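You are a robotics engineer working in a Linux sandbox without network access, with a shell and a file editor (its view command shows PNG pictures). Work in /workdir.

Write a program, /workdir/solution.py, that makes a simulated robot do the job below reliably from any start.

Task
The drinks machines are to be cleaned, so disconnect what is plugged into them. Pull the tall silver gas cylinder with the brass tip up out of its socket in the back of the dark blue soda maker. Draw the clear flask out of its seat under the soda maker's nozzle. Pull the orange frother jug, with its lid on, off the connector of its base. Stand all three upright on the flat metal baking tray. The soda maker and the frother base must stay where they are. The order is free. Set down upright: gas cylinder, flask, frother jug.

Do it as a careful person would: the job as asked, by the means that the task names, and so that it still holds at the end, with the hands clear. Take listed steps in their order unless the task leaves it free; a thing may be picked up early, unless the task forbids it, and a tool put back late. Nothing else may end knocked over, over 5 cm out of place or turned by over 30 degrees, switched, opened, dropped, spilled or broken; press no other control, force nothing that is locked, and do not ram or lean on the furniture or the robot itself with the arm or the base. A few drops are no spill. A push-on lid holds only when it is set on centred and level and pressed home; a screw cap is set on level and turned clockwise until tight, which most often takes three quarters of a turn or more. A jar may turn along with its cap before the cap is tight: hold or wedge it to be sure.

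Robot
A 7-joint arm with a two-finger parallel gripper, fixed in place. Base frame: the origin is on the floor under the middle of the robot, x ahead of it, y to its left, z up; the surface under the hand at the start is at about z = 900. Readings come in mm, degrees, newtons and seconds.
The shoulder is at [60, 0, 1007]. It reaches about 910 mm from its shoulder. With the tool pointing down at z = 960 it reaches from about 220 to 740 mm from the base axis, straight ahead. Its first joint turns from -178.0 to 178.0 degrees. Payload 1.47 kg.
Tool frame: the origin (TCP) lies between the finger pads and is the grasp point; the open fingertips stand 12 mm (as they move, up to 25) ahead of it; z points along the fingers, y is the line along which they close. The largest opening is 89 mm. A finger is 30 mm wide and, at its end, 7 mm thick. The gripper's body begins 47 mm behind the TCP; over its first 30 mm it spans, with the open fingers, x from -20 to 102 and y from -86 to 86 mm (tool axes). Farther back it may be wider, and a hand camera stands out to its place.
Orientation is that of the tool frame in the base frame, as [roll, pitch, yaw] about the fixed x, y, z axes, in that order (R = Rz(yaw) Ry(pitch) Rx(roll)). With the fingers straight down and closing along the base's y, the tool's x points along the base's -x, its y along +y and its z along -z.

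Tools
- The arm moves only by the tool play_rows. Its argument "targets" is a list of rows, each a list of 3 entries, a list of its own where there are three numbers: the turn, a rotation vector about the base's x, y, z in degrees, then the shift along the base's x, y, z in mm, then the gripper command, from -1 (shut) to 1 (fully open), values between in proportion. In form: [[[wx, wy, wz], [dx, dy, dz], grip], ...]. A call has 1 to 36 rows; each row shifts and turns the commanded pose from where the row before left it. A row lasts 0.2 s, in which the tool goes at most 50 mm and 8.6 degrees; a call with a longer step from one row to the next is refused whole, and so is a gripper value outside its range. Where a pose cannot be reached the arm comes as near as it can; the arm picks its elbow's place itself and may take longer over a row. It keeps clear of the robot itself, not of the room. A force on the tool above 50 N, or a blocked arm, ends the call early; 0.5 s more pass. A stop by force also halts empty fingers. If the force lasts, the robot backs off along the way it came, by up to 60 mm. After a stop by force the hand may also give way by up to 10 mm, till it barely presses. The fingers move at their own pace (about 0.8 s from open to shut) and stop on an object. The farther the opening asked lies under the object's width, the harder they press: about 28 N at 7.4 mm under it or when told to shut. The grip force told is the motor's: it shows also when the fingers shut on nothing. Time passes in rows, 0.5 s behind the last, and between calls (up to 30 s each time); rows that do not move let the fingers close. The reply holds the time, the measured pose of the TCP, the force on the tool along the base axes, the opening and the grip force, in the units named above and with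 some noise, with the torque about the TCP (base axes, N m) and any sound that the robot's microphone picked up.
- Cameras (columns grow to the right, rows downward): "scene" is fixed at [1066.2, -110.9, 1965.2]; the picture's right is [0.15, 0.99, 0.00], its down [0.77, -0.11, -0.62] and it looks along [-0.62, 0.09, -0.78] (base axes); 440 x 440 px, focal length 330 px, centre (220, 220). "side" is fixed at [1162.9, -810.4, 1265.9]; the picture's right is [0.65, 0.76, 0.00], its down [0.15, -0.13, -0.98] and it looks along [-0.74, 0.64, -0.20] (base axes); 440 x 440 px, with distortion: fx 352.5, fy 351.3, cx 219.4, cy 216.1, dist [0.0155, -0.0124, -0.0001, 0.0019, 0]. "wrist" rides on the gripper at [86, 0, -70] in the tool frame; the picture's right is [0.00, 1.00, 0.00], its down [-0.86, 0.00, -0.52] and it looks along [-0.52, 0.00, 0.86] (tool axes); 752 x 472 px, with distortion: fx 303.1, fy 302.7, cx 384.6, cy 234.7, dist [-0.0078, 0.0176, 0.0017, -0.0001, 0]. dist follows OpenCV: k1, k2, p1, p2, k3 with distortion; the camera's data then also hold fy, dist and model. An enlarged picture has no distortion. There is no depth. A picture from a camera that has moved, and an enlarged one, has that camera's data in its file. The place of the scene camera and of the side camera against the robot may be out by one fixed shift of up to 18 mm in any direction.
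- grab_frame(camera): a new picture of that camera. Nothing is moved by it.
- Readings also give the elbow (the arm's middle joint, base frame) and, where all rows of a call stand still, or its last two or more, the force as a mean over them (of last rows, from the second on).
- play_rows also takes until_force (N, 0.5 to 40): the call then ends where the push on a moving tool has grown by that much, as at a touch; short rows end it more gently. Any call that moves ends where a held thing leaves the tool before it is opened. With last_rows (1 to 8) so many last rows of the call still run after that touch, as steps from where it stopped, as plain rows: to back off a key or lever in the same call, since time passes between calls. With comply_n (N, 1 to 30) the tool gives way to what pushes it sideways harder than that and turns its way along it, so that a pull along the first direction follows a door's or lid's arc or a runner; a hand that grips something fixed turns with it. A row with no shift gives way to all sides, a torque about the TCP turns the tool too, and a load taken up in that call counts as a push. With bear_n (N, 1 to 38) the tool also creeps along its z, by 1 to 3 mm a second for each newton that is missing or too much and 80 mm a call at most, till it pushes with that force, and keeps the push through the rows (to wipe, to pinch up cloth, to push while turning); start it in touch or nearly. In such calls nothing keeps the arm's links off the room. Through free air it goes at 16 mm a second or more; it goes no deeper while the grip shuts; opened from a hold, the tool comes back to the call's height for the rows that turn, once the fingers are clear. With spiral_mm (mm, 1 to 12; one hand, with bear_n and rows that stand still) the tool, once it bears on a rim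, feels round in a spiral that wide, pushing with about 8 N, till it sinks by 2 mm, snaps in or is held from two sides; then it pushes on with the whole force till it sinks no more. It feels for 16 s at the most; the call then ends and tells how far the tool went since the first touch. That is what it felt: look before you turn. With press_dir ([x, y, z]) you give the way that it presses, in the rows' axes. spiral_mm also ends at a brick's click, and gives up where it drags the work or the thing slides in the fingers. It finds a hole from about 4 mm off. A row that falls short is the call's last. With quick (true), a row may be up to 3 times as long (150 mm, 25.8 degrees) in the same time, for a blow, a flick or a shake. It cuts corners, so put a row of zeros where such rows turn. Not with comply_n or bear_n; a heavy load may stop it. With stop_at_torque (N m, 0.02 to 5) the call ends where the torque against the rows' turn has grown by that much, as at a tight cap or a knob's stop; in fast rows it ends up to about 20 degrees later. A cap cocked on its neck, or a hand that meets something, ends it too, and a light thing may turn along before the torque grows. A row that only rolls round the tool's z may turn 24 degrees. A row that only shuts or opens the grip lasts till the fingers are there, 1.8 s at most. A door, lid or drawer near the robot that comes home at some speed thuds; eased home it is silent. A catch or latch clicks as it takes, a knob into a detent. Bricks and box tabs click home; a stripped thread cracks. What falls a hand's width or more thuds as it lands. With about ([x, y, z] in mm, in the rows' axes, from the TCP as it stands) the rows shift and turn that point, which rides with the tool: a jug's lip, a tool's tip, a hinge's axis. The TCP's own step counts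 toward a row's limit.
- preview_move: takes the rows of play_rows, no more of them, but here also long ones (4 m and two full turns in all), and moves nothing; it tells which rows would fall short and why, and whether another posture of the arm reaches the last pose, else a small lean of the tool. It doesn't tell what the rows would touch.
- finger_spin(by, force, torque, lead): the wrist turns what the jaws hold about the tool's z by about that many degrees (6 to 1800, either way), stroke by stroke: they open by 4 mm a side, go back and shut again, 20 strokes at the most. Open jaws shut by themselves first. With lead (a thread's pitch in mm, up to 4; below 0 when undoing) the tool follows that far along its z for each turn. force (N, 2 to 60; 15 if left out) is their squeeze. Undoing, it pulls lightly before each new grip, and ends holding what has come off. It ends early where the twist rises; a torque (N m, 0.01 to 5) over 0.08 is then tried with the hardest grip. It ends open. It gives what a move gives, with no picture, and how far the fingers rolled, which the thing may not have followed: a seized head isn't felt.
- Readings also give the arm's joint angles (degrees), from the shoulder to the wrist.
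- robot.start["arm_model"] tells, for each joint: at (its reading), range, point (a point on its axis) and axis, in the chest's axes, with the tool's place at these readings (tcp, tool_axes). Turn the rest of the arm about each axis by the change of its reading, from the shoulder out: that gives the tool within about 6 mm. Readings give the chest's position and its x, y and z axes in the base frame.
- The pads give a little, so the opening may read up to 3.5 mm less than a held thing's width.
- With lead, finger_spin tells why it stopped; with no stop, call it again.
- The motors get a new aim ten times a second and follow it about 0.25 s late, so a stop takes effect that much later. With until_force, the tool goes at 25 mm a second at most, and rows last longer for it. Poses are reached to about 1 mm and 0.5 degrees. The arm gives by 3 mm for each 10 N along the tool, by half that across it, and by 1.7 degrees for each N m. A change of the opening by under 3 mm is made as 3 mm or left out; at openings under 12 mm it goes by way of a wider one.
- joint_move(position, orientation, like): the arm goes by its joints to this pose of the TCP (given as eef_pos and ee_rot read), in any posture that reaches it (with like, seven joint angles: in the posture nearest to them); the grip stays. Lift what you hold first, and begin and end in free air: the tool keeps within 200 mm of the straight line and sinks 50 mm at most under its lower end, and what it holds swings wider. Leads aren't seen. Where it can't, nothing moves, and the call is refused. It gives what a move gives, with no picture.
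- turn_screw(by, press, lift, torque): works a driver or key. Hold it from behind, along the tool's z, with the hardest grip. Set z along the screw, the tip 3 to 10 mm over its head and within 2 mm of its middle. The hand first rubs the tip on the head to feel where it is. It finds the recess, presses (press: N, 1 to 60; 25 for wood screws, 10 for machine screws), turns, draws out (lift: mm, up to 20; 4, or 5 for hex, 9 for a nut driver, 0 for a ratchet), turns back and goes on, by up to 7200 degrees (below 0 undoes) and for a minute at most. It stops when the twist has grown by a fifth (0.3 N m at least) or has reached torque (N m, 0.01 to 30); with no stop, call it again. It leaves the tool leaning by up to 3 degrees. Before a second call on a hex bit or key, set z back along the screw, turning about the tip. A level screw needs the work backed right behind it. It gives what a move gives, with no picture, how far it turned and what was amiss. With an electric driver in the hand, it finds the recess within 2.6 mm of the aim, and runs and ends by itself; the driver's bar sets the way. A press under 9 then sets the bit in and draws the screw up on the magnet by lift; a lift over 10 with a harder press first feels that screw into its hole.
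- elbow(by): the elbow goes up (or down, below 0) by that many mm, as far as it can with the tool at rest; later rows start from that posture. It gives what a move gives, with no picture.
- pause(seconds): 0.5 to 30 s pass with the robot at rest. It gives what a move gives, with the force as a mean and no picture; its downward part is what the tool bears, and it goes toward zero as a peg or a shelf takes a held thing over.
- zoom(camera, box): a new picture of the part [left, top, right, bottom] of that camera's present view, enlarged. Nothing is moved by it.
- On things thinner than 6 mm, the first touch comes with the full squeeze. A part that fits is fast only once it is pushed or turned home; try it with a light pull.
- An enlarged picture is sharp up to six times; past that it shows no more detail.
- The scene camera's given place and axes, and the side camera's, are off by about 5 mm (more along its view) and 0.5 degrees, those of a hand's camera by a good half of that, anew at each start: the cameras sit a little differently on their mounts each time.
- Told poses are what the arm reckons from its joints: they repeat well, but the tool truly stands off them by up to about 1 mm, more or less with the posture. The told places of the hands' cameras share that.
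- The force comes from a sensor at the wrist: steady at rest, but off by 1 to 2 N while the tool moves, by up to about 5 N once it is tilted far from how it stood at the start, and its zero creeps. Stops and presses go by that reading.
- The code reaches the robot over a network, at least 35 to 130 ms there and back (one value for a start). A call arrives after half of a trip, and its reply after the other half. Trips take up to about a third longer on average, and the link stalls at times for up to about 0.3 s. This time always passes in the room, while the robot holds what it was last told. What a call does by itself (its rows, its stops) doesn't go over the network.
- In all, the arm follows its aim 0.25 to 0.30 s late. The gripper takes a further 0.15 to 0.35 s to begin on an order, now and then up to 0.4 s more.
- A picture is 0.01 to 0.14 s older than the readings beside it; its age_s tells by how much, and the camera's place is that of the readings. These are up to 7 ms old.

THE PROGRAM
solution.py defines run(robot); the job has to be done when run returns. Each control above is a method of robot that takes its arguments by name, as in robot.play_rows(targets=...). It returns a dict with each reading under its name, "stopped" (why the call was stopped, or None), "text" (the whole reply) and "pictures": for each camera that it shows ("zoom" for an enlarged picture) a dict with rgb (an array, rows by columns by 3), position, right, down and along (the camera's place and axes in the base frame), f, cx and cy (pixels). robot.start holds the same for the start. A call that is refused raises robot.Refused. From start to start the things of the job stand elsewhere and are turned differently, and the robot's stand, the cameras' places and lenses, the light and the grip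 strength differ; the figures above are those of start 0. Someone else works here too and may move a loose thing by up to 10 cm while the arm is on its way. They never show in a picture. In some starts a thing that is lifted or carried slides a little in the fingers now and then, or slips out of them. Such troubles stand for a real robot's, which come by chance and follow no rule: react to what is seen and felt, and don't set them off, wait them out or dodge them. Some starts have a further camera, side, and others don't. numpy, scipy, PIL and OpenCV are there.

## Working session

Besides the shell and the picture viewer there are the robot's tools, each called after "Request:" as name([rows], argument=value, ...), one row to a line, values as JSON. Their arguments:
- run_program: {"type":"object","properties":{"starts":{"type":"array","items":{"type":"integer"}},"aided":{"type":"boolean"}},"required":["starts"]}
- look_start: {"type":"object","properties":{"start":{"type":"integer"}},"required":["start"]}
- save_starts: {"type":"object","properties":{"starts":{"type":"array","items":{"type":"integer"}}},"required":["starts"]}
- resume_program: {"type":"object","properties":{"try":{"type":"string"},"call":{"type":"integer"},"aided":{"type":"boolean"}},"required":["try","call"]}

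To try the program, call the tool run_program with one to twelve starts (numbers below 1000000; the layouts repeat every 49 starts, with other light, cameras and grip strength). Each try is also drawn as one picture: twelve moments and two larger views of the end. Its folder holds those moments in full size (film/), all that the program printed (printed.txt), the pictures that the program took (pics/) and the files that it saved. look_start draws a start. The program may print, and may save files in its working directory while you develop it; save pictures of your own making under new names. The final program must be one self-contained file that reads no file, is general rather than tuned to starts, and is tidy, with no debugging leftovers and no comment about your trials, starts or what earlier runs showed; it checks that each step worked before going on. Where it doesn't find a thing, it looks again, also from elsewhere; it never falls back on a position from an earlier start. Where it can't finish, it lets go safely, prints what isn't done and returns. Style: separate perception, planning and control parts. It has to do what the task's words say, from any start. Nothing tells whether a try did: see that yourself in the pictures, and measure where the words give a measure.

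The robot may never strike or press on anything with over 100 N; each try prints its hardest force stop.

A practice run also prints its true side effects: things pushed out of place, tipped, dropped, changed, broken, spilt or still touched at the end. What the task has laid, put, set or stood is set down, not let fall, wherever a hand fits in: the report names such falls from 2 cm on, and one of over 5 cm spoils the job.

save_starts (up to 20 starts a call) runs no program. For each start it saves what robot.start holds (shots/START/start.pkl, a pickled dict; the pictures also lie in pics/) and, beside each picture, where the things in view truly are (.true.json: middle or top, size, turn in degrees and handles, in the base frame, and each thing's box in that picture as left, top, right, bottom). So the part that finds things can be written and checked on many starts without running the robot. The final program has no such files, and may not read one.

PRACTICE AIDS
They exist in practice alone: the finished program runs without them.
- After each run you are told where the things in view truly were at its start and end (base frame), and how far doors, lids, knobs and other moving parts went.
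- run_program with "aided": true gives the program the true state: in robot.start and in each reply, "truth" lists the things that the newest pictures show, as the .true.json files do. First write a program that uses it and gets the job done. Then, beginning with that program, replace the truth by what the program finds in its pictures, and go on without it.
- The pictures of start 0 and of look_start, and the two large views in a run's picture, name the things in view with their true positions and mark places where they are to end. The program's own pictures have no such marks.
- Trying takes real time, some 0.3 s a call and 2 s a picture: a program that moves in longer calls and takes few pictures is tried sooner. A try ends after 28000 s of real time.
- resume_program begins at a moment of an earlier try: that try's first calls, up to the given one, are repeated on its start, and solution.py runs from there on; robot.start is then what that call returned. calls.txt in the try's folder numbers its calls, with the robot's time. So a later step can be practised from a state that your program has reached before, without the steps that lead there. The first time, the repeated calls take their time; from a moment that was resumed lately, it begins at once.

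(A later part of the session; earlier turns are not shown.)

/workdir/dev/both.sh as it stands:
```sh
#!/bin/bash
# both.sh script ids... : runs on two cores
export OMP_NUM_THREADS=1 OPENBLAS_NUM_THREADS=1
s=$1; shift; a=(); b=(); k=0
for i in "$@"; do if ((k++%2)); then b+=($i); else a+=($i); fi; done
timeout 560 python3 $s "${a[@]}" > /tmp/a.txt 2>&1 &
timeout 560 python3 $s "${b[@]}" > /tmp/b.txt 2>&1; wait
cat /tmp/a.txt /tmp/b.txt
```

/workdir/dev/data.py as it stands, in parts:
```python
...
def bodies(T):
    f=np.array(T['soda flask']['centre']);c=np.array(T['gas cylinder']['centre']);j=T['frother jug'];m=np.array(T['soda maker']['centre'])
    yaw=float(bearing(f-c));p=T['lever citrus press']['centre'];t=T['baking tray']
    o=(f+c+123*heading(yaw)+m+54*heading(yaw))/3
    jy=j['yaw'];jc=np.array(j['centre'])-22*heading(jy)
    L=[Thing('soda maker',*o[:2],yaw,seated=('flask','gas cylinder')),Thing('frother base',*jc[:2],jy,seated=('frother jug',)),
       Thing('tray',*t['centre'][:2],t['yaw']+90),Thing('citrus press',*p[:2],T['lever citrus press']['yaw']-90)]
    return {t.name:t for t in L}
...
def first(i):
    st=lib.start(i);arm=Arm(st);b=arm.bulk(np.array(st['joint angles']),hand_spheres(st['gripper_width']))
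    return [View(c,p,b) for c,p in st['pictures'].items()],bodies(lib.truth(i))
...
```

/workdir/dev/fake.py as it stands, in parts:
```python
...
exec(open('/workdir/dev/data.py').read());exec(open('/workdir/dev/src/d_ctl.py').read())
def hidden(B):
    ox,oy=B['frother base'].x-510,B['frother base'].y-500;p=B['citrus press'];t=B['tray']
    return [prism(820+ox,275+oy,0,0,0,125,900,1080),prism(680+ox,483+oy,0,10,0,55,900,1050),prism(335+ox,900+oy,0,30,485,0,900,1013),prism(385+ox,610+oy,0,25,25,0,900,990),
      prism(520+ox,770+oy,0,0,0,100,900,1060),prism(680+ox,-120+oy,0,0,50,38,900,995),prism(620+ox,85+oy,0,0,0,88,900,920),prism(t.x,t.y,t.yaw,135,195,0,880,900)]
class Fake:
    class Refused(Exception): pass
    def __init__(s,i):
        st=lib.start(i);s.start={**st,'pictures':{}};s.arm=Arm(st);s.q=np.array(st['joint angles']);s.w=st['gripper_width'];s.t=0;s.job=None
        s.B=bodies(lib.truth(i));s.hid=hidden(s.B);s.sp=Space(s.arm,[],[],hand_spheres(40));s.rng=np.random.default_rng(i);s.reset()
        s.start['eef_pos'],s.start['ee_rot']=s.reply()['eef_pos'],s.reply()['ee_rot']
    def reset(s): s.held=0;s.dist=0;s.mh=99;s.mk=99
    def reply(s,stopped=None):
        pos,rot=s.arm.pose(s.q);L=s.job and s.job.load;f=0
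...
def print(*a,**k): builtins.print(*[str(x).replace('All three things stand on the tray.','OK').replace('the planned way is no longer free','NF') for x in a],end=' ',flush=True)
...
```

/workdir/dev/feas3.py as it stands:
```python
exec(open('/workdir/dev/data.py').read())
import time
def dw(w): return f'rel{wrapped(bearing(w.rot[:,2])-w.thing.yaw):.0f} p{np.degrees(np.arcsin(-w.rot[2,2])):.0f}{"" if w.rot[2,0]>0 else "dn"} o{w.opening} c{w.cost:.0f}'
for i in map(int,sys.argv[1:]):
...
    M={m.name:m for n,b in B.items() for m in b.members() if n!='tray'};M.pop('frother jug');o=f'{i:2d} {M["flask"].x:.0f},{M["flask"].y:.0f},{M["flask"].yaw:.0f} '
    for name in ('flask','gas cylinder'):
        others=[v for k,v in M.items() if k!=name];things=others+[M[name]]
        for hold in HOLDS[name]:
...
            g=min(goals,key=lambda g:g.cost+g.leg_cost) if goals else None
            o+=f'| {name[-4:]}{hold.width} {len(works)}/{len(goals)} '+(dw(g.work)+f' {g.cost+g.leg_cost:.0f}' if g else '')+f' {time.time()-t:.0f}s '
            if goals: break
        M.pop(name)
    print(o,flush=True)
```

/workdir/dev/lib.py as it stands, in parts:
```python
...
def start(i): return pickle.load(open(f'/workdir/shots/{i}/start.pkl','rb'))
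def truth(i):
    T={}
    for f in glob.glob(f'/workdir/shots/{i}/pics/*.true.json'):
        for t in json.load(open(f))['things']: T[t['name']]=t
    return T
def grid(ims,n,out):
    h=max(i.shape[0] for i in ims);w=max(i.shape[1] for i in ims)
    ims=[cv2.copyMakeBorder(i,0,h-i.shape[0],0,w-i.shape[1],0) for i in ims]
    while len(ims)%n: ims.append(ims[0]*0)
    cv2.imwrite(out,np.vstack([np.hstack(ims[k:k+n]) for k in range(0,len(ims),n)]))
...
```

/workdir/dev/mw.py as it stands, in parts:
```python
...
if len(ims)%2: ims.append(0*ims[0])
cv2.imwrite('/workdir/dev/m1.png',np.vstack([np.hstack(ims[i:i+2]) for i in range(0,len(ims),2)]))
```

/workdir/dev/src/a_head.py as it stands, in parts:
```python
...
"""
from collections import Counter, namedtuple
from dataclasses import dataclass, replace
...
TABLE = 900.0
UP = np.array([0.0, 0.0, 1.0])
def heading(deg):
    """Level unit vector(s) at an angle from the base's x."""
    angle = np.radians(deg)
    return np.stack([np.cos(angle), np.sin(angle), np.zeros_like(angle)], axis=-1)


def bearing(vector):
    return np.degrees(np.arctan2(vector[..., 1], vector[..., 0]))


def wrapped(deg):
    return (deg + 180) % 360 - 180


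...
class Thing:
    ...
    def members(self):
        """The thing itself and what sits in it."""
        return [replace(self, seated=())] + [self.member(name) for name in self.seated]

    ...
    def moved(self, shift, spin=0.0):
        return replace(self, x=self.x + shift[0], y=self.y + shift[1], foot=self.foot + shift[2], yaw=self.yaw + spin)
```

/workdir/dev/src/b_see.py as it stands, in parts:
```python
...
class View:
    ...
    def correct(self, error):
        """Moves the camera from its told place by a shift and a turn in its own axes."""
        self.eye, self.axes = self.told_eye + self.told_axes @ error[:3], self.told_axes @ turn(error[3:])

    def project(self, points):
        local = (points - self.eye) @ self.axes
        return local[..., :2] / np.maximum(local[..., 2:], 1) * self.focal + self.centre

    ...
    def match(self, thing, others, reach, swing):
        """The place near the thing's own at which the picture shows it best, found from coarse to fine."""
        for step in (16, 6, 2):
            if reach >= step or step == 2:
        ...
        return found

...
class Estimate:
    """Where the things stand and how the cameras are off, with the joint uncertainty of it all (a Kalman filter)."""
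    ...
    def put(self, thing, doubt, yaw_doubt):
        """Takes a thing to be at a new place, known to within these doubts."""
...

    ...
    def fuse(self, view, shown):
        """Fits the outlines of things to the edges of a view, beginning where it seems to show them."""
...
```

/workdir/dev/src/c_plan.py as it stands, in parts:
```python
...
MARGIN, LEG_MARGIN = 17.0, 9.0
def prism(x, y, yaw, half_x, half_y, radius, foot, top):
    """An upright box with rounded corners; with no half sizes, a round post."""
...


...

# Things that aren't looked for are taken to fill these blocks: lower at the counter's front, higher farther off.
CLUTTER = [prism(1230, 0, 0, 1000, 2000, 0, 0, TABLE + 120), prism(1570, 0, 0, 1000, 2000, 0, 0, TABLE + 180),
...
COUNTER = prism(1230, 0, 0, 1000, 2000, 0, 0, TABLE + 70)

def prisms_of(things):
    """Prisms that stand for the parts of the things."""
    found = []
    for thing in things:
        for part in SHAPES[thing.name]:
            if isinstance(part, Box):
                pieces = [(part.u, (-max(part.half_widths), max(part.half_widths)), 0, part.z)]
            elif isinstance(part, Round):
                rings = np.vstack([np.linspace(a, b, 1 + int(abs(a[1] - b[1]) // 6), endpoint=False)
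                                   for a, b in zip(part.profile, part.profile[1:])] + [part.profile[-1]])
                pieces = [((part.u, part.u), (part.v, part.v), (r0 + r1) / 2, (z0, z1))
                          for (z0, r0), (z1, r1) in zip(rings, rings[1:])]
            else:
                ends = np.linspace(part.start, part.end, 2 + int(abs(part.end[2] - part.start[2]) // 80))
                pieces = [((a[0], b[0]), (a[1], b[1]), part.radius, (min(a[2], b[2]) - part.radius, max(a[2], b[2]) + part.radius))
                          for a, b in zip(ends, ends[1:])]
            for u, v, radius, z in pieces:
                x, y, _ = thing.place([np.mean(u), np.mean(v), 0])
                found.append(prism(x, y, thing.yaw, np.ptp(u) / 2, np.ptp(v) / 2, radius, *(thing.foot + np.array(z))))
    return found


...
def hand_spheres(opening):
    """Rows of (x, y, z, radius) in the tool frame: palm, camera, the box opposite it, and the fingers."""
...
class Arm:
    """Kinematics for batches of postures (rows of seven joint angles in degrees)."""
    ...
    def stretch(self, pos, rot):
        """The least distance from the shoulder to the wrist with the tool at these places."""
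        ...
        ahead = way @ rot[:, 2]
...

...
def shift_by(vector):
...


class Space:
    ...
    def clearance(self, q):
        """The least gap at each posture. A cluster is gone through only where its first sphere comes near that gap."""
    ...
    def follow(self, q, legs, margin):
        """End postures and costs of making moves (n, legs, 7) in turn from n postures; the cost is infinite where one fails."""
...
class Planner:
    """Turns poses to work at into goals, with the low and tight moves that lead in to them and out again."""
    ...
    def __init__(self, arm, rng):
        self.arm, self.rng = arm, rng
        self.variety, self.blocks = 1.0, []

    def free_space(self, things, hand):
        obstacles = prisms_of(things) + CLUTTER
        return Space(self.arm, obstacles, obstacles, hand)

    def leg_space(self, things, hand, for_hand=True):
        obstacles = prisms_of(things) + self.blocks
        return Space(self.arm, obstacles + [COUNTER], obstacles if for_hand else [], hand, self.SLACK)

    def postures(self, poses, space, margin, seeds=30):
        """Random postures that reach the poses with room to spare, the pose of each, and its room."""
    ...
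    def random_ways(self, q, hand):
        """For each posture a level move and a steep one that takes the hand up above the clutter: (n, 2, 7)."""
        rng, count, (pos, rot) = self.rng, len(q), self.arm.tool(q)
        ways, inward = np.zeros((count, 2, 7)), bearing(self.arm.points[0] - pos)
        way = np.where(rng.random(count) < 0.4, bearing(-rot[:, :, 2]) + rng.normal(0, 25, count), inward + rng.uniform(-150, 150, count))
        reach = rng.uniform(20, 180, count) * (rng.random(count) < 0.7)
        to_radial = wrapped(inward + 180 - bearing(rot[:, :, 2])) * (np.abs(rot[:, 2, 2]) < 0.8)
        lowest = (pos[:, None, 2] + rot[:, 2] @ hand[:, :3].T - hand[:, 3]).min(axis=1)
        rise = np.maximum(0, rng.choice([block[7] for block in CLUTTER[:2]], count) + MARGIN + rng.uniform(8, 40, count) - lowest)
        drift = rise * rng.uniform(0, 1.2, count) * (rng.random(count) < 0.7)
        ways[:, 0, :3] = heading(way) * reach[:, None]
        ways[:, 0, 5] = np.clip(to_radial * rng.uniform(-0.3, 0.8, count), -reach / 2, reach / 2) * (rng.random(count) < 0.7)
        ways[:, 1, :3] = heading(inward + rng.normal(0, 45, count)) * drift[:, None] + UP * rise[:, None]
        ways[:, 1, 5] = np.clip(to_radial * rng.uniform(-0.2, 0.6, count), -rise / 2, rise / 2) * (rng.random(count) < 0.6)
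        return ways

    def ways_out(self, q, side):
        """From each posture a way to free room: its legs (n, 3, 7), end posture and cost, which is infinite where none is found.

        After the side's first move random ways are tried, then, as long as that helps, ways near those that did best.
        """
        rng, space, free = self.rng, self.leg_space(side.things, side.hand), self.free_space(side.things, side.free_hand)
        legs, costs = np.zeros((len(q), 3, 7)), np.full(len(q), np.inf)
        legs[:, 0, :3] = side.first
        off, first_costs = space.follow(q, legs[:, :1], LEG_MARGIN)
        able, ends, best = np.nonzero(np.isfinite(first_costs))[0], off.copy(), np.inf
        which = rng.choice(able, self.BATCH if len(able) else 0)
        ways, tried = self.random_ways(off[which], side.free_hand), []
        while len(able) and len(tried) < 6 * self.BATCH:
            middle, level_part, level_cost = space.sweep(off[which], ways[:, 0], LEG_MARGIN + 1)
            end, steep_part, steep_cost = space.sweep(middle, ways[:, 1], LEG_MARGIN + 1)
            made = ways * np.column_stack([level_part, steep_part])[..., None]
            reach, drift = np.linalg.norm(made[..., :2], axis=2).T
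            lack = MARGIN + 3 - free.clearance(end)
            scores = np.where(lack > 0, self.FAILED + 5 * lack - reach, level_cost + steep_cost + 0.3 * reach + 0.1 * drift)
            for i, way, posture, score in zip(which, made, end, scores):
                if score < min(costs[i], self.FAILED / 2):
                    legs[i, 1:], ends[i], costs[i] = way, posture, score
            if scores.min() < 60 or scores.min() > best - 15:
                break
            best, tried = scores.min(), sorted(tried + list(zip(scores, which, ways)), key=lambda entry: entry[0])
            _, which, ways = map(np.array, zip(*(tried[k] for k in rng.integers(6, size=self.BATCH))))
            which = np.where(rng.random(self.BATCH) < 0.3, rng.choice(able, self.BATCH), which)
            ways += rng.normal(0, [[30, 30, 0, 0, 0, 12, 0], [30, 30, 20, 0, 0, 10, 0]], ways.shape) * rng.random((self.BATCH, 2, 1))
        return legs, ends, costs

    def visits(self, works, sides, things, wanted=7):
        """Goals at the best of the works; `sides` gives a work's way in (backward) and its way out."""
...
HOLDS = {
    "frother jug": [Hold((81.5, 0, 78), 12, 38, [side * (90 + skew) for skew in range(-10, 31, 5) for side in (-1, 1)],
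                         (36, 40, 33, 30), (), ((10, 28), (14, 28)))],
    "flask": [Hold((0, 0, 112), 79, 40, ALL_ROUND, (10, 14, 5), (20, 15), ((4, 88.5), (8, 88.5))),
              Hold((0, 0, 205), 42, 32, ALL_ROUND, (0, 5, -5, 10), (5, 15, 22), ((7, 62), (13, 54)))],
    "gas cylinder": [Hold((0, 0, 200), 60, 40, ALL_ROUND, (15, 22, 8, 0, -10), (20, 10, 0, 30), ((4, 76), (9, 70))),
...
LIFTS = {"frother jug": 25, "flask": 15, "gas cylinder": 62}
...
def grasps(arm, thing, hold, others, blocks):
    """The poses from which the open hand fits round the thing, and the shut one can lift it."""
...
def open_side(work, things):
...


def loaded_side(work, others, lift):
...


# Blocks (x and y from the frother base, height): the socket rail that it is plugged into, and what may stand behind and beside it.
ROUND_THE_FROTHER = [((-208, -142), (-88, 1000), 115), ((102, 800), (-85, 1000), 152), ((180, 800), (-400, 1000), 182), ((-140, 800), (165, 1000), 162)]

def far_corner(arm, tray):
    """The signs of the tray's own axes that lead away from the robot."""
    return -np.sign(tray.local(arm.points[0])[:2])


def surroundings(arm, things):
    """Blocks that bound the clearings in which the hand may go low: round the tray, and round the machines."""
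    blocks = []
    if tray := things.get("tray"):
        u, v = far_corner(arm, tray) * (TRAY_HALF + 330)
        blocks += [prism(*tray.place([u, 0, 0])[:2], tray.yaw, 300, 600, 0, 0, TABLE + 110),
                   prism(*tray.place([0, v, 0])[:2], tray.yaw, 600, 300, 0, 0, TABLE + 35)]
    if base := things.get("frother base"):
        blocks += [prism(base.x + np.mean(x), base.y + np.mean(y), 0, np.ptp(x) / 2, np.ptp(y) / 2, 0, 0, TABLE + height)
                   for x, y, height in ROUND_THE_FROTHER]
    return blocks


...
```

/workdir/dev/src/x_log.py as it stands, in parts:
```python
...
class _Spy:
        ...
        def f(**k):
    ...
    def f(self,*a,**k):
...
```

```bash
cd /workdir; export OMP_NUM_THREADS=1 OPENBLAS_NUM_THREADS=1; cat > dev/why2.py <<'E'
exec(open('/workdir/dev/data.py').read())
def dw(w): return f'rel{wrapped(bearing(w.rot[:,2])-w.thing.yaw):.0f} p{np.degrees(np.arcsin(-w.rot[2,2])):.0f}{"" if w.rot[2,0]>0 else "dn"} o{w.opening} c{w.cost:.0f}'
i=int(sys.argv[1]);name=sys.argv[2];hold=HOLDS[name][int(sys.argv[3])]
st=lib.start(i);arm=Arm(st);B=bodies(lib.truth(i));rng=np.random.default_rng(0);P=Planner(arm,rng);P.blocks=surroundings(arm,B) if len(sys.argv)<5 else []
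M={m.name:m for n,b in B.items() for m in b.members() if n!='tray'};M.pop('frother jug')
if name!='flask': M.pop('flask')
others=[v for k,v in M.items() if k!=name];things=others+[M[name]]
works=sorted(grasps(arm,M[name],hold,others,P.blocks),key=lambda w:w.cost)
if not works: sys.exit('no works')
q,which,room=P.postures(works,P.leg_space(others,hand_spheres(40),False),LEG_MARGIN+1,40)
print(len(works),len(set(which)))
for k in sorted(set(which))[:14]:
    w=works[k];mine=q[which==k][:8];so=loaded_side(w,others,LIFTS[name]);si=open_side(w,things)
    sp=P.leg_space(so.things,so.hand);f=sp.follow(mine,np.tile(shift_by(so.first),(len(mine),1,1)),LEG_MARGIN)[1]
    sp2=P.leg_space(si.things,si.hand);f2=sp2.follow(mine,np.tile(shift_by(si.first),(len(mine),1,1)),LEG_MARGIN)[1]
    l,e,c=P.ways_out(mine,so);l2,e2,c2=P.ways_out(mine,si)
    print(dw(w),f'st{arm.stretch(w.pos,w.rot):.0f} n{len(mine)} room{room[which==k].max():.0f} clr{sp.clearance(mine).max():.1f} lift{np.isfinite(f).sum()} out{np.isfinite(c).sum()} back{np.isfinite(f2).sum()} in{np.isfinite(c2).sum()}',l[np.argmin(c)][1:,[0,1,2,5]].round().tolist() if np.isfinite(c).any() else '',round(c.min(),0))
E
for a in "8 flask 1" "8 flask 1 x" "8 flask 0 x" "16 gas_cylinder 0"; do set -- $a; echo "== $a"; python3 dev/why2.py $1 "${2/_/ }" $3 $4; done
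```

```text
== 8 flask 1
56 52
rel100 p-0 o62 c40 st495 n3 room28 clr4.0 lift3 out0 back0 in0  inf
rel105 p-0 o62 c40 st517 n3 room30 clr4.0 lift3 out0 back0 in0  inf
rel110 p-0 o62 c44 st540 n1 room27 clr4.0 lift1 out0 back1 in1  inf
rel100 p5 o62 c53 st500 n2 room35 clr4.0 lift2 out0 back2 in0  inf
rel100 p-5 o62 c56 st490 n1 room24 clr4.0 lift1 out0 back0 in0  inf
rel110 p-5 o62 c56 st536 n2 room19 clr4.0 lift2 out0 back2 in0  inf
rel115 p-0 o62 c58 st563 n3 room16 clr4.0 lift3 out0 back3 in3  inf
rel95 p-0 o62 c80 st473 n3 room28 clr4.0 lift3 out0 back0 in0  inf
rel100 p5dn o62 c85 st500 n8 room38 clr4.0 lift8 out0 back6 in0  inf
rel105 p5 o62 c88 st522 n1 room38 clr4.0 lift1 out0 back1 in1  inf
rel95 p5 o62 c88 st478 n4 room37 clr4.0 lift4 out0 back0 in0  inf
rel95 p-5 o62 c96 st468 n3 room27 clr4.0 lift3 out0 back0 in0  inf
rel100 p-0 o54 c105 st496 n3 room23 clr4.0 lift3 out0 back0 in0  inf
rel105 p-0 o54 c105 st519 n5 room30 clr4.0 lift5 out0 back2 in0  inf
== 8 flask 1 x
68 66
rel100 p-0 o62 c40 st495 n3 room28 clr4.0 lift3 out0 back0 in0  inf
rel105 p-0 o62 c40 st517 n3 room30 clr4.0 lift3 out0 back0 in0  inf
rel110 p-0 o62 c44 st540 n1 room38 clr4.0 lift1 out0 back1 in1  inf
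rel100 p5 o62 c53 st500 n2 room35 clr4.0 lift2 out0 back2 in2  inf
rel105 p-5 o62 c56 st513 n1 room28 clr4.0 lift1 out1 back0 in0 [[110.0, -17.0, 0.0, -14.0], [54.0, -16.0, 210.0, -18.0]] 155.0
rel115 p-5 o62 c56 st558 n2 room49 clr4.0 lift2 out2 back2 in0 [[122.0, -21.0, 0.0, -16.0], [37.0, -43.0, 235.0, -37.0]] 162.0
rel100 p-5 o62 c56 st490 n2 room27 clr4.0 lift2 out0 back0 in0  inf
rel110 p-5 o62 c56 st536 n3 room41 clr4.0 lift3 out3 back3 in0 [[145.0, -59.0, 0.0, -33.0], [15.0, 31.0, 196.0, -2.0]] 174.0
rel115 p-0 o62 c58 st563 n2 room40 clr4.0 lift2 out0 back2 in0  inf
rel125 p-5 o62 c58 st602 n3 room40 clr4.0 lift3 out3 back2 in0 [[128.0, -39.0, 0.0, -29.0], [25.0, -4.0, 218.0, -19.0]] 159.0
rel120 p-0 o62 c74 st585 n2 room41 clr4.0 lift2 out0 back1 in1  inf
rel125 p-0 o62 c79 st607 n4 room38 clr4.0 lift4 out0 back1 in1  inf
rel130 p-5 o62 c80 st624 n2 room41 clr4.0 lift2 out2 back2 in1 [[172.0, -10.0, 0.0, -50.0], [-21.0, -36.0, 200.0, 3.0]] 198.0
rel95 p-0 o62 c80 st473 n3 room31 clr4.0 lift3 out3 back0 in0 [[66.0, -97.0, 0.0, -55.0], [3.0, -5.0, 235.0, -23.0]] 273.0
== 8 flask 0 x
37 34
rel120 p10 o88.5 c81 st575 n4 room40 clr4.0 lift4 out0 back3 in0  inf
rel115 p10 o88.5 c90 st553 n2 room37 clr4.0 lift2 out2 back2 in0 [[239.0, -80.0, 0.0, -72.0], [-40.0, 35.0, 195.0, 14.0]] 257.0
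rel120 p5 o88.5 c96 st575 n1 room29 clr4.0 lift1 out1 back1 in1 [[122.0, -43.0, 0.0, -33.0], [35.0, 22.0, 210.0, -4.0]] 174.0
rel125 p5 o88.5 c96 st597 n2 room30 clr4.0 lift2 out0 back2 in0  inf
rel120 p10 o88.5 c101 st577 n1 room36 clr4.0 lift1 out0 back1 in0  inf
rel125 p10 o88.5 c101 st599 n2 room49 clr4.0 lift2 out0 back2 in0  inf
rel115 p5 o88.5 c102 st552 n1 room24 clr4.0 lift1 out1 back1 in1 [[109.0, -36.0, 0.0, -14.0], [56.0, -20.0, 218.0, -15.0]] 164.0
rel130 p5 o88.5 c115 st618 n3 room25 clr4.0 lift3 out0 back0 in0  inf
rel115 p5 o88.5 c117 st554 n1 room33 clr4.0 lift1 out1 back1 in0 [[137.0, -42.0, 0.0, -27.0], [41.0, 41.0, 214.0, -7.0]] 165.0
rel125 p5 o88.5 c117 st599 n4 room31 clr4.0 lift3 out0 back2 in2  inf
rel110 p10 o88.5 c123 st532 n4 room36 clr4.0 lift4 out0 back4 in0  inf
rel125 p15dn o88.5 c129 st598 n5 room62 clr4.0 lift5 out5 back5 in1 [[180.0, -32.0, 0.0, -46.0], [-15.0, -20.0, 229.0, -5.0]] 176.0
rel120 p15dn o88.5 c129 st576 n6 room63 clr4.0 lift6 out0 back5 in0  inf
rel110 p5 o88.5 c135 st531 n4 room33 clr4.0 lift4 out0 back4 in0  inf
== 16 gas_cylinder 0
332 66
rel35 p-0 o76 c80 st542 n4 room22 clr-36.0 lift0 out0 back2 in0  inf
rel35 p15 o76 c81 st554 n2 room17 clr-36.0 lift2 out0 back1 in1  inf
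rel35 p15 o70 c92 st558 n2 room15 clr-36.0 lift1 out0 back1 in1  inf
rel40 p15 o70 c92 st574 n1 room28 clr-36.0 lift1 out0 back1 in0  inf
rel-40 p15 o70 c92 st263 n4 room17 clr-36.0 lift4 out4 back4 in4 [[0.0, 0.0, 0.0, 0.0], [-113.0, -85.0, 108.0, -26.0]] 55.0
rel35 p22 o76 c99 st557 n1 room18 clr-36.0 lift1 out0 back1 in1  inf
rel40 p22 o70 c100 st577 n3 room39 clr-36.0 lift3 out0 back3 in2  inf
rel35 p22 o70 c100 st561 n1 room19 clr-36.0 lift1 out0 back1 in1  inf
rel-45 p15 o70 c101 st246 n6 room35 clr-36.0 lift6 out4 back6 in5 [[0.0, 0.0, 0.0, -0.0], [-33.0, -43.0, 120.0, -0.0]] 40.0
rel45 p15 o70 c101 st590 n4 room49 clr-36.0 lift4 out0 back2 in0  inf
rel35 p8 o70 c107 st553 n2 room11 clr-36.0 lift2 out0 back0 in0  inf
rel-40 p8 o70 c107 st247 n6 room23 clr-36.0 lift0 out0 back6 in5  inf
rel-45 p8 o70 c107 st230 n7 room46 clr-36.0 lift7 out4 back5 in4 [[-35.0, -38.0, 0.0, -4.0], [-35.0, -20.0, 93.0, 5.0]] 53.0
rel45 p8 o70 c107 st586 n2 room44 clr-36.0 lift2 out0 back2 in0  inf
```

```bash
cd /workdir; export OMP_NUM_THREADS=1 OPENBLAS_NUM_THREADS=1; python3 - <<'E'
exec(open('/workdir/dev/data.py').read())
# overlay the hidden-clutter model on pictures with corrected cameras
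src=open('/workdir/dev/fake.py').read();exec(src[src.index('def hidden'):src.index('class Fake')])
ims=[]
for i,c in ((5,'scene'),(5,'side'),(4,'scene'),(4,'side')):
    V,B=first(i);v=[v for v in V if v.camera==c][0];E=Estimate()
    for t in B.values(): E.put(t,0.5,0.3)
    E.fuse(v,[v.match(t,[],30,3).thing for t in B.values()]);v.correct(E.errors[c]);sc=1.7
    im=cv2.resize(v.rgb[:,:,::-1],None,fx=sc,fy=sc,interpolation=cv2.INTER_CUBIC);f=B['frother base']
    for x,y,yaw,hx,hy,r,z0,z1 in hidden(B)[:-1]+[prism(f.x+290,f.y-410,0,0,0,25,900,1020)]:
        a=heading(np.arange(0.1,360,10.));ring=np.sign(a)*[hx,hy,0]+a*r+[x,y,0]
        for z,col in ((z0,(255,0,0)),(z1,(255,0,255))): cv2.polylines(im,[((v.project(ring+z*UP)+.5)*sc).astype(np.int32)],True,col,1,cv2.LINE_AA)
    ims.append(im)
lib.grid(ims,2,'dev/m1.png')
E
```

```text
(no output)
```

View /workdir/dev/m1.png

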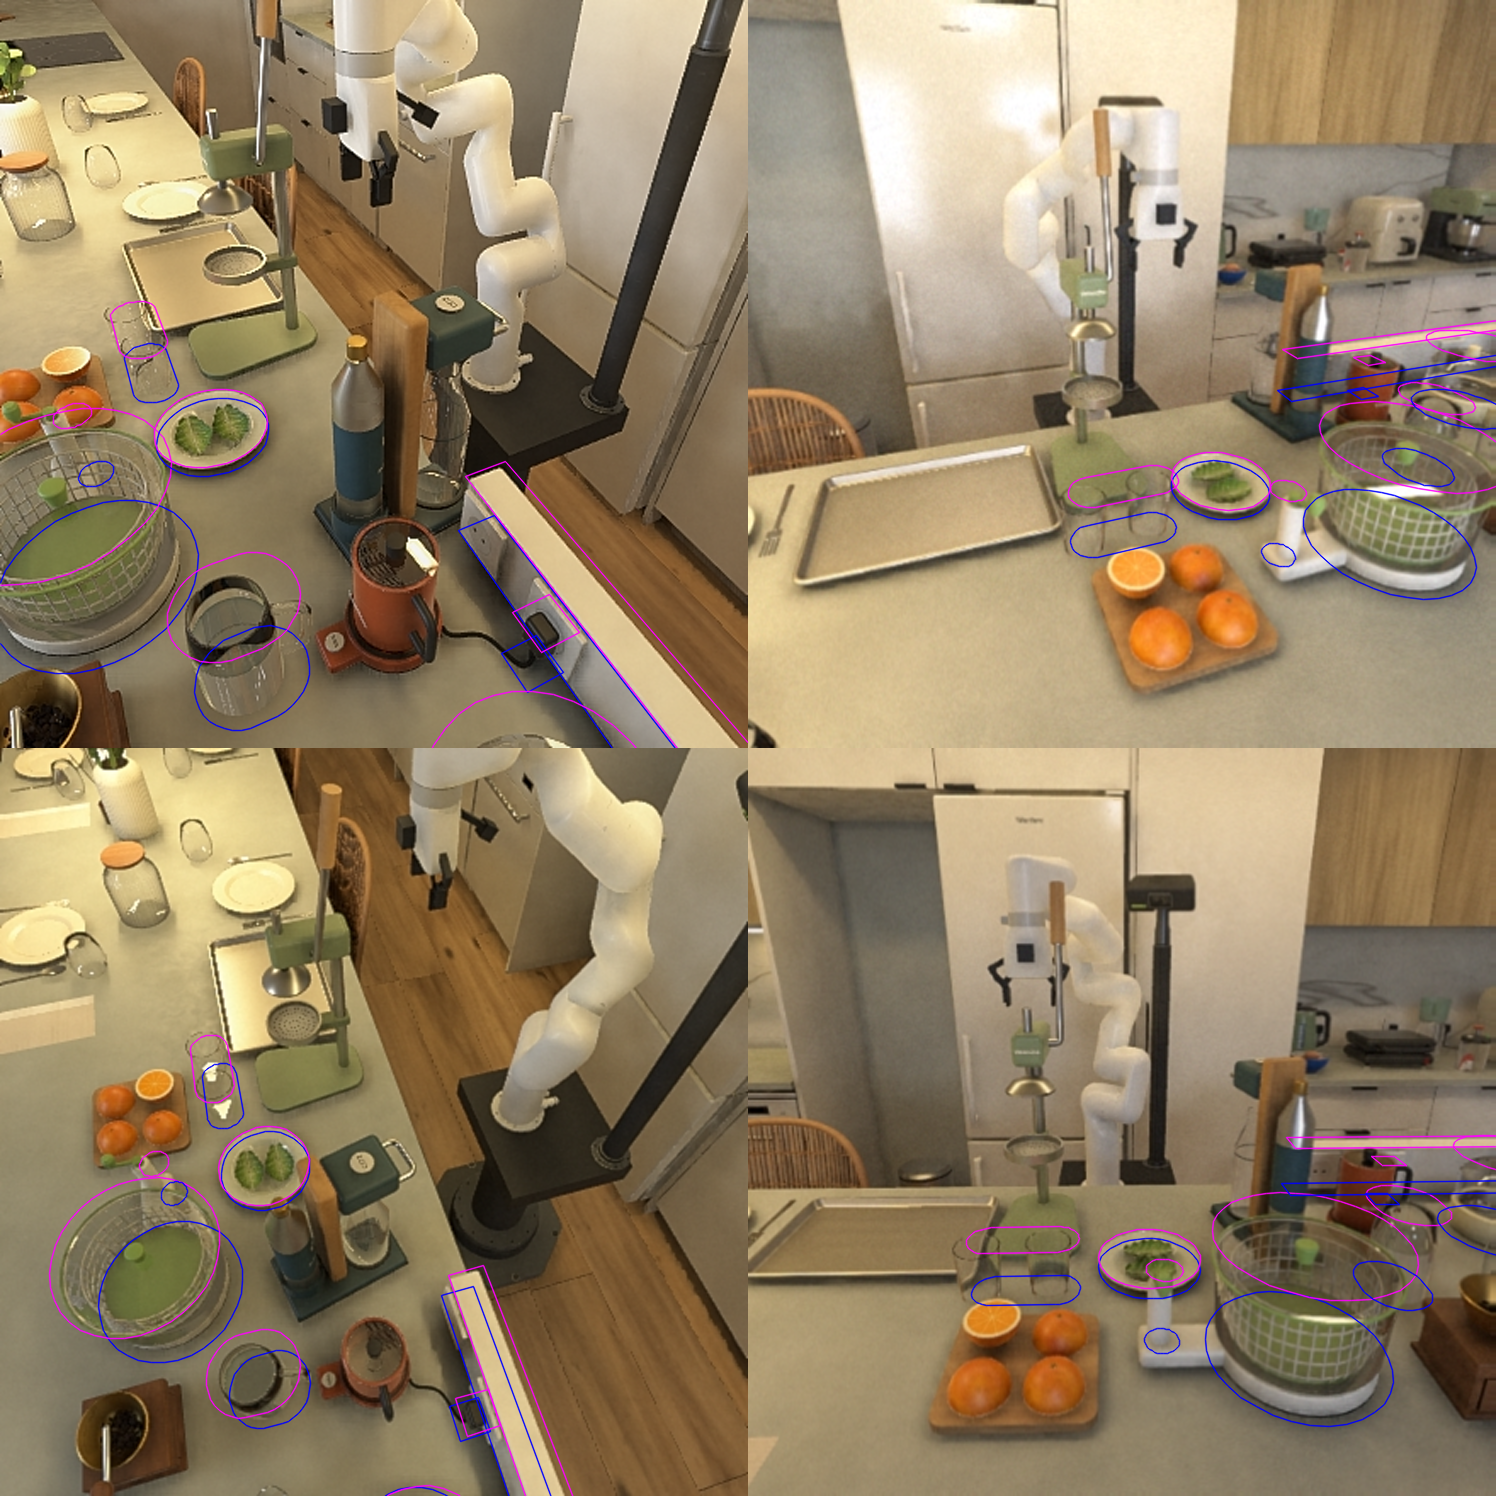

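```bash
cd /workdir; export OMP_NUM_THREADS=1 OPENBLAS_NUM_THREADS=1; python3 - <<'E'
p='dev/src/c_plan.py';s=open(p).read()
i=s.index("# Things that aren't looked for are taken");j=s.index('def prisms_of(')
s=s[:i]+'''# Things that aren't looked for are taken to fill these blocks: low at the counter's front, higher farther off and at its ends.
CLUTTER = [prism(1230, 0, 0, 1000, 2000, 0, 0, TABLE + 65), prism(1570, 0, 0, 1000, 2000, 0, 0, TABLE + 115),
           prism(1780, 0, 0, 1000, 2000, 0, 0, TABLE + 180),
           prism(1230, 1610, 0, 1000, 1000, 0, 0, TABLE + 160), prism(1050, -1620, 0, 1000, 1000, 0, 0, TABLE + 130)]


'''+s[j:]
s=s.replace("obstacles + [COUNTER]","obstacles + CLUTTER[:1]").replace("obstacles = prisms_of(things) + CLUTTER\n","obstacles = prisms_of(things) + self.blocks + CLUTTER\n")
s=s.replace("rng.choice([block[7] for block in CLUTTER[:2]], count)","rng.choice([block[7] for block in CLUTTER[:3]], count)")
i=s.index("# Blocks (x and y from the frother base");j=s.index('def far_corner(')
s=s[:i]+'''# The socket rail that the frother is plugged into, and room for what stands behind and beside the machines, from the frother base.
ROUND_THE_FROTHER = [prism(-175, 412, 0, 33, 500, 0, 0, TABLE + 115), prism(455, 480, 0, 300, 500, 53, 0, TABLE + 145),
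                     prism(610, 275, 0, 300, 500, 125, 0, TABLE + 170), prism(360, 665, 0, 500, 500, 0, 0, TABLE + 160),
                     prism(430, -830, 0, 300, 300, 0, 0, TABLE + 100), prism(560, -300, 0, 300, 300, 0, 0, TABLE + 130)]


'''+s[j:]
s=s.replace('''        blocks += [prism(base.x + np.mean(x), base.y + np.mean(y), 0, np.ptp(x) / 2, np.ptp(y) / 2, 0, 0, TABLE + height)
                   for x, y, height in ROUND_THE_FROTHER]
''','''        blocks += [block + prism(base.x, base.y, 0, 0, 0, 0, 0, 0) for block in ROUND_THE_FROTHER]
''')
open(p,'w').write(s)
E
dev/both.sh dev/feas3.py 0 2 3 8 10 11 13 17 20 29 16 21 4 5 6 12 24 22
```

```text
 0 518,295,7 | lask79 43/21 rel115 p10 o88.5 c101 178 3s | nder60 332/28 rel5 p15 o76 c36 53 2s 
 3 524,328,-9 | lask79 54/11 rel145 p20dn o88.5 c145 226 4s | nder60 328/39 rel-5 p15 o76 c36 54 2s 
10 611,323,-26 | lask79 51/12 rel115 p20dn o88.5 c141 270 5s | nder60 297/36 rel-20 p15 o76 c36 51 2s 
13 565,268,-30 | lask79 25/14 rel115 p20dn o88.5 c141 259 4s | nder60 327/33 rel10 p15 o76 c36 56 2s 
20 532,336,-7 | lask79 56/20 rel120 p10 o88.5 c81 179 3s | nder60 323/38 rel0 p15 o76 c36 53 2s 
16 412,288,105 | lask79 82/22 rel-120 p10 o88.5 c81 163 2s | nder60 332/9 rel35 p15 o76 c81 110 2s 
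 4 521,298,-167 | lask79 177/24 rel165 p10 o88.5 c81 157 2s | nder60 0/0  0s | nder23 20/18 rel-90 p5 o34 c148 172 1s 
 6 413,283,-175 | lask79 177/24 rel-155 p10 o88.5 c81 151 3s | nder60 14/15 rel-55 p-0 o70 c147 187 3s 
24 489,344,170 | lask79 154/20 rel175 p10 o88.5 c81 152 3s | nder60 9/7 rel-50 p-0 o70 c151 177 1s 
 2 458,66,-1 | lask79 164/18 rel-120 p10 o88.5 c81 154 3s | nder60 332/15 rel-5 p15 o76 c36 50 2s 
 8 580,259,-1 | lask79 8/1 rel115 p20dn o88.5 c141 372 2s | nder60 332/27 rel-15 p15 o76 c36 51 2s 
11 488,294,-10 | lask79 45/10 rel135 p20dn o88.5 c141 220 3s | nder60 323/26 rel10 p15 o76 c36 54 2s 
17 487,271,-15 | lask79 52/12 rel140 p20dn o88.5 c145 228 6s | nder60 324/27 rel5 p15 o76 c36 57 2s 
29 471,271,9 | lask79 34/10 rel120 p10 o88.5 c81 159 5s | nder60 332/25 rel-20 p15 o76 c36 56 2s 
21 348,334,79 | lask79 30/0  10s | lask42 156/18 rel-100 p-0 o62 c40 125 4s | nder60 332/20 rel-25 p15 o76 c36 56 2s 
 5 414,342,-174 | lask79 165/24 rel175 p10 o88.5 c81 156 2s | nder60 9/13 rel-55 p-0 o70 c157 195 1s 
12 391,287,174 | lask79 201/23 rel-165 p10 o88.5 c81 158 2s | nder60 74/7 rel-35 p8 o76 c95 119 3s 
22 370,119,99 | lask79 207/19 rel-145 p5 o88.5 c96 171 3s | nder60 26/15 rel-45 p-0 o70 c113 174 2s 
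```

```bash
cd /workdir; export OMP_NUM_THREADS=1 OPENBLAS_NUM_THREADS=1; for a in "8 flask 1" "8 flask 0" "21 flask 0"; do set -- $a; echo "== $a"; python3 dev/why2.py $1 "${2/_/ }" $3 $4; done
```

```text
== 8 flask 1
68 64
rel100 p-0 o62 c40 st495 n3 room28 clr4.0 lift3 out0 back0 in0  inf
rel105 p-0 o62 c40 st517 n3 room30 clr4.0 lift3 out0 back0 in0  inf
rel110 p-0 o62 c44 st540 n1 room38 clr4.0 lift1 out0 back1 in1  inf
rel100 p5 o62 c53 st500 n2 room35 clr4.0 lift2 out0 back2 in2  inf
rel105 p-5 o62 c56 st513 n1 room28 clr4.0 lift1 out0 back0 in0  inf
rel115 p-5 o62 c56 st558 n2 room40 clr4.0 lift2 out0 back2 in0  inf
rel100 p-5 o62 c56 st490 n2 room27 clr4.0 lift2 out0 back0 in0  inf
rel110 p-5 o62 c56 st536 n3 room41 clr4.0 lift3 out0 back3 in0  inf
rel115 p-0 o62 c58 st563 n2 room43 clr4.0 lift2 out0 back2 in1  inf
rel125 p-5 o62 c58 st602 n3 room24 clr4.0 lift3 out1 back0 in0 [[-19.0, -82.0, 0.0, 7.0], [-191.0, -10.0, 218.0, 22.0]] 273.0
rel120 p-0 o62 c74 st585 n2 room35 clr4.0 lift2 out0 back1 in1  inf
rel125 p-0 o62 c79 st607 n4 room38 clr4.0 lift4 out0 back1 in1  inf
rel130 p-5 o62 c80 st624 n1 room11 clr4.0 lift1 out0 back0 in0  inf
rel95 p-0 o62 c80 st473 n3 room31 clr4.0 lift3 out0 back0 in0  inf
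== 8 flask 0
8 7
rel115 p10 o88.5 c90 st553 n4 room14 clr4.0 lift4 out0 back3 in1  inf
rel115 p10 o88.5 c101 st555 n2 room14 clr4.0 lift2 out0 back2 in2  inf
rel110 p10 o88.5 c123 st532 n1 room16 clr4.0 lift1 out0 back1 in1  inf
rel115 p20dn o88.5 c141 st557 n4 room43 clr4.0 lift4 out0 back4 in2  inf
rel115 p15dn o88.5 c143 st554 n4 room28 clr4.0 lift4 out0 back4 in3  inf
rel115 p20dn o88.5 c145 st556 n2 room35 clr4.0 lift2 out0 back2 in2  inf
rel115 p15dn o88.5 c149 st556 n6 room29 clr4.0 lift6 out0 back6 in2  inf
== 21 flask 0
30 18
rel-170 p10 o88.5 c105 st624 n2 room14 clr4.0 lift2 out0 back0 in0  inf
rel-175 p10 o88.5 c118 st637 n2 room23 clr4.0 lift2 out2 back0 in0 [[131.0, 34.0, 0.0, 42.0], [55.0, 12.0, 123.0, -2.0]] 218.0
rel-170 p14 o88.5 c135 st626 n5 room25 clr4.0 lift5 out2 back0 in0 [[167.0, -5.0, 0.0, 20.0], [9.0, -5.0, 151.0, 6.0]] 179.0
rel-175 p10 o88.5 c142 st641 n2 room17 clr4.0 lift2 out2 back0 in0 [[101.0, -14.0, 0.0, 11.0], [7.0, 84.0, 96.0, 24.0]] 140.0
rel-175 p14 o88.5 c148 st639 n2 room32 clr4.0 lift2 out1 back0 in0 [[80.0, 59.0, 0.0, 31.0], [20.0, 5.0, 87.0, 3.0]] 221.0
rel-170 p15dn o88.5 c151 st622 n1 room26 clr4.0 lift1 out1 back0 in0 [[84.0, -2.0, 0.0, 3.0], [86.0, -31.0, 123.0, 21.0]] 186.0
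rel-170 p20dn o88.5 c163 st622 n7 room40 clr4.0 lift7 out4 back0 in0 [[175.0, 14.0, 0.0, 26.0], [35.0, -6.0, 164.0, 16.0]] 204.0
rel-175 p15dn o88.5 c163 st634 n3 room34 clr4.0 lift3 out3 back0 in0 [[173.0, 41.0, 0.0, 46.0], [-3.0, 12.0, 110.0, -6.0]] 209.0
rel-170 p20dn o88.5 c163 st618 n2 room39 clr4.0 lift2 out0 back0 in0  inf
rel-170 p15dn o88.5 c174 st625 n4 room27 clr4.0 lift4 out4 back0 in0 [[167.0, 18.0, 0.0, 28.0], [5.0, 4.0, 112.0, 0.0]] 176.0
rel-180 p15dn o88.5 c174 st645 n4 room42 clr4.0 lift0 out0 back0 in0  inf
rel-175 p20dn o88.5 c175 st634 n7 room46 clr4.0 lift7 out2 back0 in0 [[60.0, 82.0, 0.0, 38.0], [21.0, 42.0, 101.0, 10.0]] 211.0
rel115 p20dn o88.5 c175 st634 n1 room14 clr4.0 lift1 out1 back0 in0 [[66.0, 124.0, 0.0, -59.0], [24.0, 0.0, 92.0, -2.0]] 264.0
rel115 p20dn o88.5 c175 st630 n3 room14 clr4.0 lift3 out1 back0 in0 [[89.0, 64.0, 0.0, -53.0], [18.0, 7.0, 91.0, 7.0]] 343.0
```

```bash
cd /workdir; export OMP_NUM_THREADS=1 OPENBLAS_NUM_THREADS=1; python3 - <<'E'
p='dev/src/c_plan.py';s=open(p).read()
s=s.replace('''TABLE + 65), prism(1570, 0, 0, 1000, 2000, 0, 0, TABLE + 115),
           prism(1780, 0, 0, 1000, 2000, 0, 0, TABLE + 180),
''','''TABLE + 65), prism(1760, 0, 0, 1000, 2000, 0, 0, TABLE + 180),
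''')
s=s.replace("rng.choice([block[7] for block in CLUTTER[:3]], count) + MARGIN + rng.uniform(8, 40, count) - lowest","CLUTTER[0][7] + MARGIN + rng.uniform(8, 130, count) - lowest")
s=s.replace('''        able, ends, best = np.nonzero(np.isfinite(first_costs))[0], off.copy(), np.inf
        which = rng.choice(able, self.BATCH if len(able) else 0)
        ways, tried = self.random_ways(off[which], side.free_hand), []
        while len(able) and len(tried) < 6 * self.BATCH:
''','''        able, ends, tried, idle = np.nonzero(np.isfinite(first_costs))[0], off.copy(), [], 0
        which = rng.choice(able, self.BATCH if len(able) else 0)
        ways = self.random_ways(off[which], side.free_hand)
        ways[:len(self.good_ways)] = np.reshape(self.good_ways, (-1, 2, 7))[:len(ways)]
        while len(able) and idle < self.variety and len(tried) < 8 * self.BATCH:
''').replace('''            if scores.min() < 60 or scores.min() > best - 15:
                break
            best, tried = scores.min(), sorted(tried + list(zip(scores, which, ways)), key=lambda entry: entry[0])
''','''            if scores.min() < 60:
                break
            idle += bool(tried) and scores.min() > tried[0][0] - 10
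            tried = sorted(tried + list(zip(scores, which, ways)), key=lambda entry: entry[0])
''').replace('''        return legs, ends, costs
''','''        if np.isfinite(costs).any():
            self.good_ways.append(legs[np.argmin(costs), 1:])
        return legs, ends, costs
''').replace("self.variety, self.blocks = 1.0, []","self.variety, self.blocks, self.good_ways = 1.0, [], deque(maxlen=16)")
open(p,'w').write(s)
p='dev/src/a_head.py';s=open(p).read()
s=s.replace("import Counter, namedtuple","import Counter, deque, namedtuple")
open(p,'w').write(s)
E
cat > dev/feas4.py <<'E'
# pick feasibility of the flask with the soda maker shifted about the dev layouts
exec(open('/workdir/dev/data.py').read())
import time
def dw(w): return f'rel{wrapped(bearing(w.rot[:,2])-w.thing.yaw):.0f} p{np.degrees(np.arcsin(-w.rot[2,2])):.0f}{"" if w.rot[2,0]>0 else "dn"}'
for a in sys.argv[1:]:
    i,dx,dy,dyaw=map(int,a.split(','))
    st=lib.start(i);arm=Arm(st);B=bodies(lib.truth(i));B['soda maker']=B['soda maker'].moved((dx,dy,0),dyaw);rng=np.random.default_rng(0);P=Planner(arm,rng);P.blocks=surroundings(arm,B)
    M={m.name:m for n,b in B.items() for m in b.members() if n!='tray'};M.pop('frother jug');o=f'{a} {M["flask"].x:.0f},{M["flask"].y:.0f},{M["flask"].yaw:.0f} '
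    name='flask';others=[v for k,v in M.items() if k!=name];things=others+[M[name]]
    for P.variety in (1,2):
        for hold in HOLDS[name]:
            t=time.time();works=grasps(arm,M[name],hold,others,P.blocks)
            goals=P.visits(works,lambda w:(open_side(w,things),loaded_side(w,others,LIFTS[name])),others)
            g=min(goals,key=lambda g:g.cost+g.leg_cost) if goals else None
            o+=f'| v{P.variety} {hold.width} {len(works)}/{len(goals)} '+(dw(g.work)+f' {g.cost+g.leg_cost:.0f}' if g else '')+f' {time.time()-t:.0f}s '
    print(o,flush=True)
E
dev/both.sh dev/feas4.py 8,0,0,0 8,0,0,10 8,0,-30,0 8,0,0,-15 8,-40,-30,0 8,10,40,0 8,-40,-60,10 8,-80,-80,0 8,-80,-120,0 8,0,-120,0 8,-30,0,25 8,-60,-60,-20
```

```text
8,0,0,0 580,259,-1 | v1 79 8/3 rel115 p10 180 3s | v1 42 68/0  9s | v2 79 8/10 rel115 p10 162 3s | v2 42 68/8 rel115 p-0 204 13s 
8,0,-30,0 580,229,-1 | v1 79 8/0  2s | v1 42 68/0  6s | v2 79 8/0  4s | v2 42 68/0  8s 
8,-40,-30,0 540,229,-1 | v1 79 34/0  11s | v1 42 77/0  8s | v2 79 34/1 rel135 p20dn 232 14s | v2 42 77/0  13s 
8,-40,-60,10 540,199,9 | v1 79 21/0  6s | v1 42 103/24 rel-100 p-5 141 3s | v2 79 21/0  9s | v2 42 103/22 rel-100 p-5 133 3s 
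8,-80,-120,0 500,139,-1 | v1 79 82/0  5s | v1 42 138/24 rel-100 p-0 98 2s | v2 79 82/0  7s | v2 42 138/21 rel-100 p-0 102 3s 
8,-30,0,25 550,259,24 | v1 79 2/0  0s | v1 42 87/28 rel-100 p-0 130 3s | v2 79 2/0  0s | v2 42 87/23 rel-100 p-0 105 4s 
8,0,0,10 580,259,9 | v1 79 0/0  0s | v1 42 58/0  9s | v2 79 0/0  0s | v2 42 58/2 rel105 p5 175 13s 
8,0,0,-15 580,259,-16 | v1 79 29/10 rel125 p20dn 238 5s | v1 42 80/7 rel135 p-5 173 8s | v2 79 29/12 rel125 p15dn 217 4s | v2 42 80/7 rel125 p-5 146 8s 
8,10,40,0 590,299,-1 | v1 79 0/0  0s | v1 42 67/14 rel100 p-0 138 3s | v2 79 0/0  0s | v2 42 67/12 rel115 p-0 135 3s 
8,-80,-80,0 500,179,-1 | v1 79 69/0  12s | v1 42 125/18 rel-100 p-5 134 3s | v2 79 69/0  12s | v2 42 125/16 rel-100 p-5 132 4s 
8,0,-120,0 580,139,-1 | v1 79 8/0  0s | v1 42 86/29 rel-90 p-0 180 4s | v2 79 8/0  0s | v2 42 86/22 rel-90 p-0 172 6s 
8,-60,-60,-20 520,199,-21 | v1 79 82/0  11s | v1 42 105/11 rel150 p-5 221 7s | v2 79 82/1 rel155 p10 180 15s | v2 42 105/10 rel155 p-0 207 5s 
```

```bash
cd /workdir; sed -i 's/idle < self.variety and/idle <= self.variety and/' dev/src/c_plan.py; dev/both.sh dev/fake.py 0 1 2 3 4 5 6 7 8 9 10 11
```

```text
 0 <345+311> Setback: NF. |  jug w12 rel-95 p36 44s 1766mm h15 k20 [22+2] <538+352> | lask w79 rel120 p15dn 45s 1667mm h27 k27 [25+0] <498+375> | nder w60 rel-20 p22 42s 1103mm h13(spinner,arm,[341, 299, 1153]) k13 [21+0] OK 
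 2 <383+309> |  jug w12 rel-95 p36 42s 1678mm h15 k26 [18+1] <710+484> Setback: NF. <421+403> Setback: NF. <361+178> Setback: NF. <327+183> Setback: NF. <525+392> | lask w79 rel-120 p15dn 46s 1961mm h22 k11 [29+1] <292+258> | nder w60 rel-20 p22 43s 944mm h34 k34 [18+0] OK 
 4 <329+352> |  jug w12 rel-95 p33 45s 1753mm h9(rail,hand,[536, 584, 1018]) k31 [20+0] <358+273> | lask w79 rel160 p10 40s 1103mm h33 k33 [22+0] <760+429> | nder w23 rel-90 p5dn 49s 1634mm h28 k26 [41+0] OK 
 6 <532+317> Setback: NF. <413+364> |  jug w12 rel-95 p33 48s 1956mm h9(rail,hand,[486, 583, 1018]) k49 [31+1] <475+267> | lask w79 rel-165 p10 41s 1409mm h36 k39 [36+0] <505+480> | nder w60 rel-55 p0 60s 1990mm h24 k24 [28+1] OK 
 8 <305+307> |  jug w12 rel-100 p40 43s 1744mm h19 k37 [22+0] <752+309> | lask w42 rel90 p15dn 42s 1263mm h11(plate,hand,L[609, 167, 1144]) k9 [64+0]  1 <426+315> |  jug w12 rel-95 p36 44s 1856mm h16 k20 [21+0] <437+255> | lask w79 rel165 p14 36s 850mm h32 k28 [19+0] <445+355> | nder w60 rel25 p22 51s 1425mm h26 k26 [24+0] OK 
 3 <450+340> |  jug w12 rel-95 p36 48s 1941mm h15 k23 [26+1] <561+533> | lask w79 rel125 p15dn 59s 2429mm h5(spinner,hand,L[617, 293, 1048]) k21 [36+1] <363+377> | nder w60 rel-10 p22 46s 1210mm h29 k29 [20+0] OK 
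 5 <420+359> |  jug w12 rel-95 p36 47s 1765mm h15 k11 [24+0] <524+307> | lask w79 rel155 p10 42s 1285mm h10(rail,hand,[411, 343, 1033]) k33 [24+0] <597+554> | nder w60 rel-55 p0dn 51s 1324mm h28 k28 [21+0] OK 
 7 <669+325> |  jug w12 rel-95 p33 47s 1885mm h9(rail,hand,[436, 584, 1018]) k15 [31+1] <613+199> Setback: NF. <439+194> | lask w79 rel165 p20dn 40s 1063mm h26 k26 [21+0] <459+412> | nder w60 rel30 p15 56s 1730mm h17 k17 [24+0] OK 
 9 <447+338> |  jug w12 rel-95 p33 47s 1914mm h9(rail,hand,[486, 584, 1018]) k30 [27+1] <591+491> | lask w79 rel-170 p10 50s 2224mm h24 k24 [38+8] <449+357> | nder w60 rel-35 p15 55s 1809mm h36 k18 [30+1] OK 
11 <387+354> Setback: NF. |  jug w12 rel-95 p33 47s 1904mm h9(rail,hand,[448, 582, 1010]) k24 [22+4] <650+475> Setback: NF. <448+475> | lask w79 rel135 p20dn 51s 1893mm h21 k15 [22+1] <412+356> | nder w60 rel20 p15 49s 1489mm h28 k28 [24+1] OK 
```

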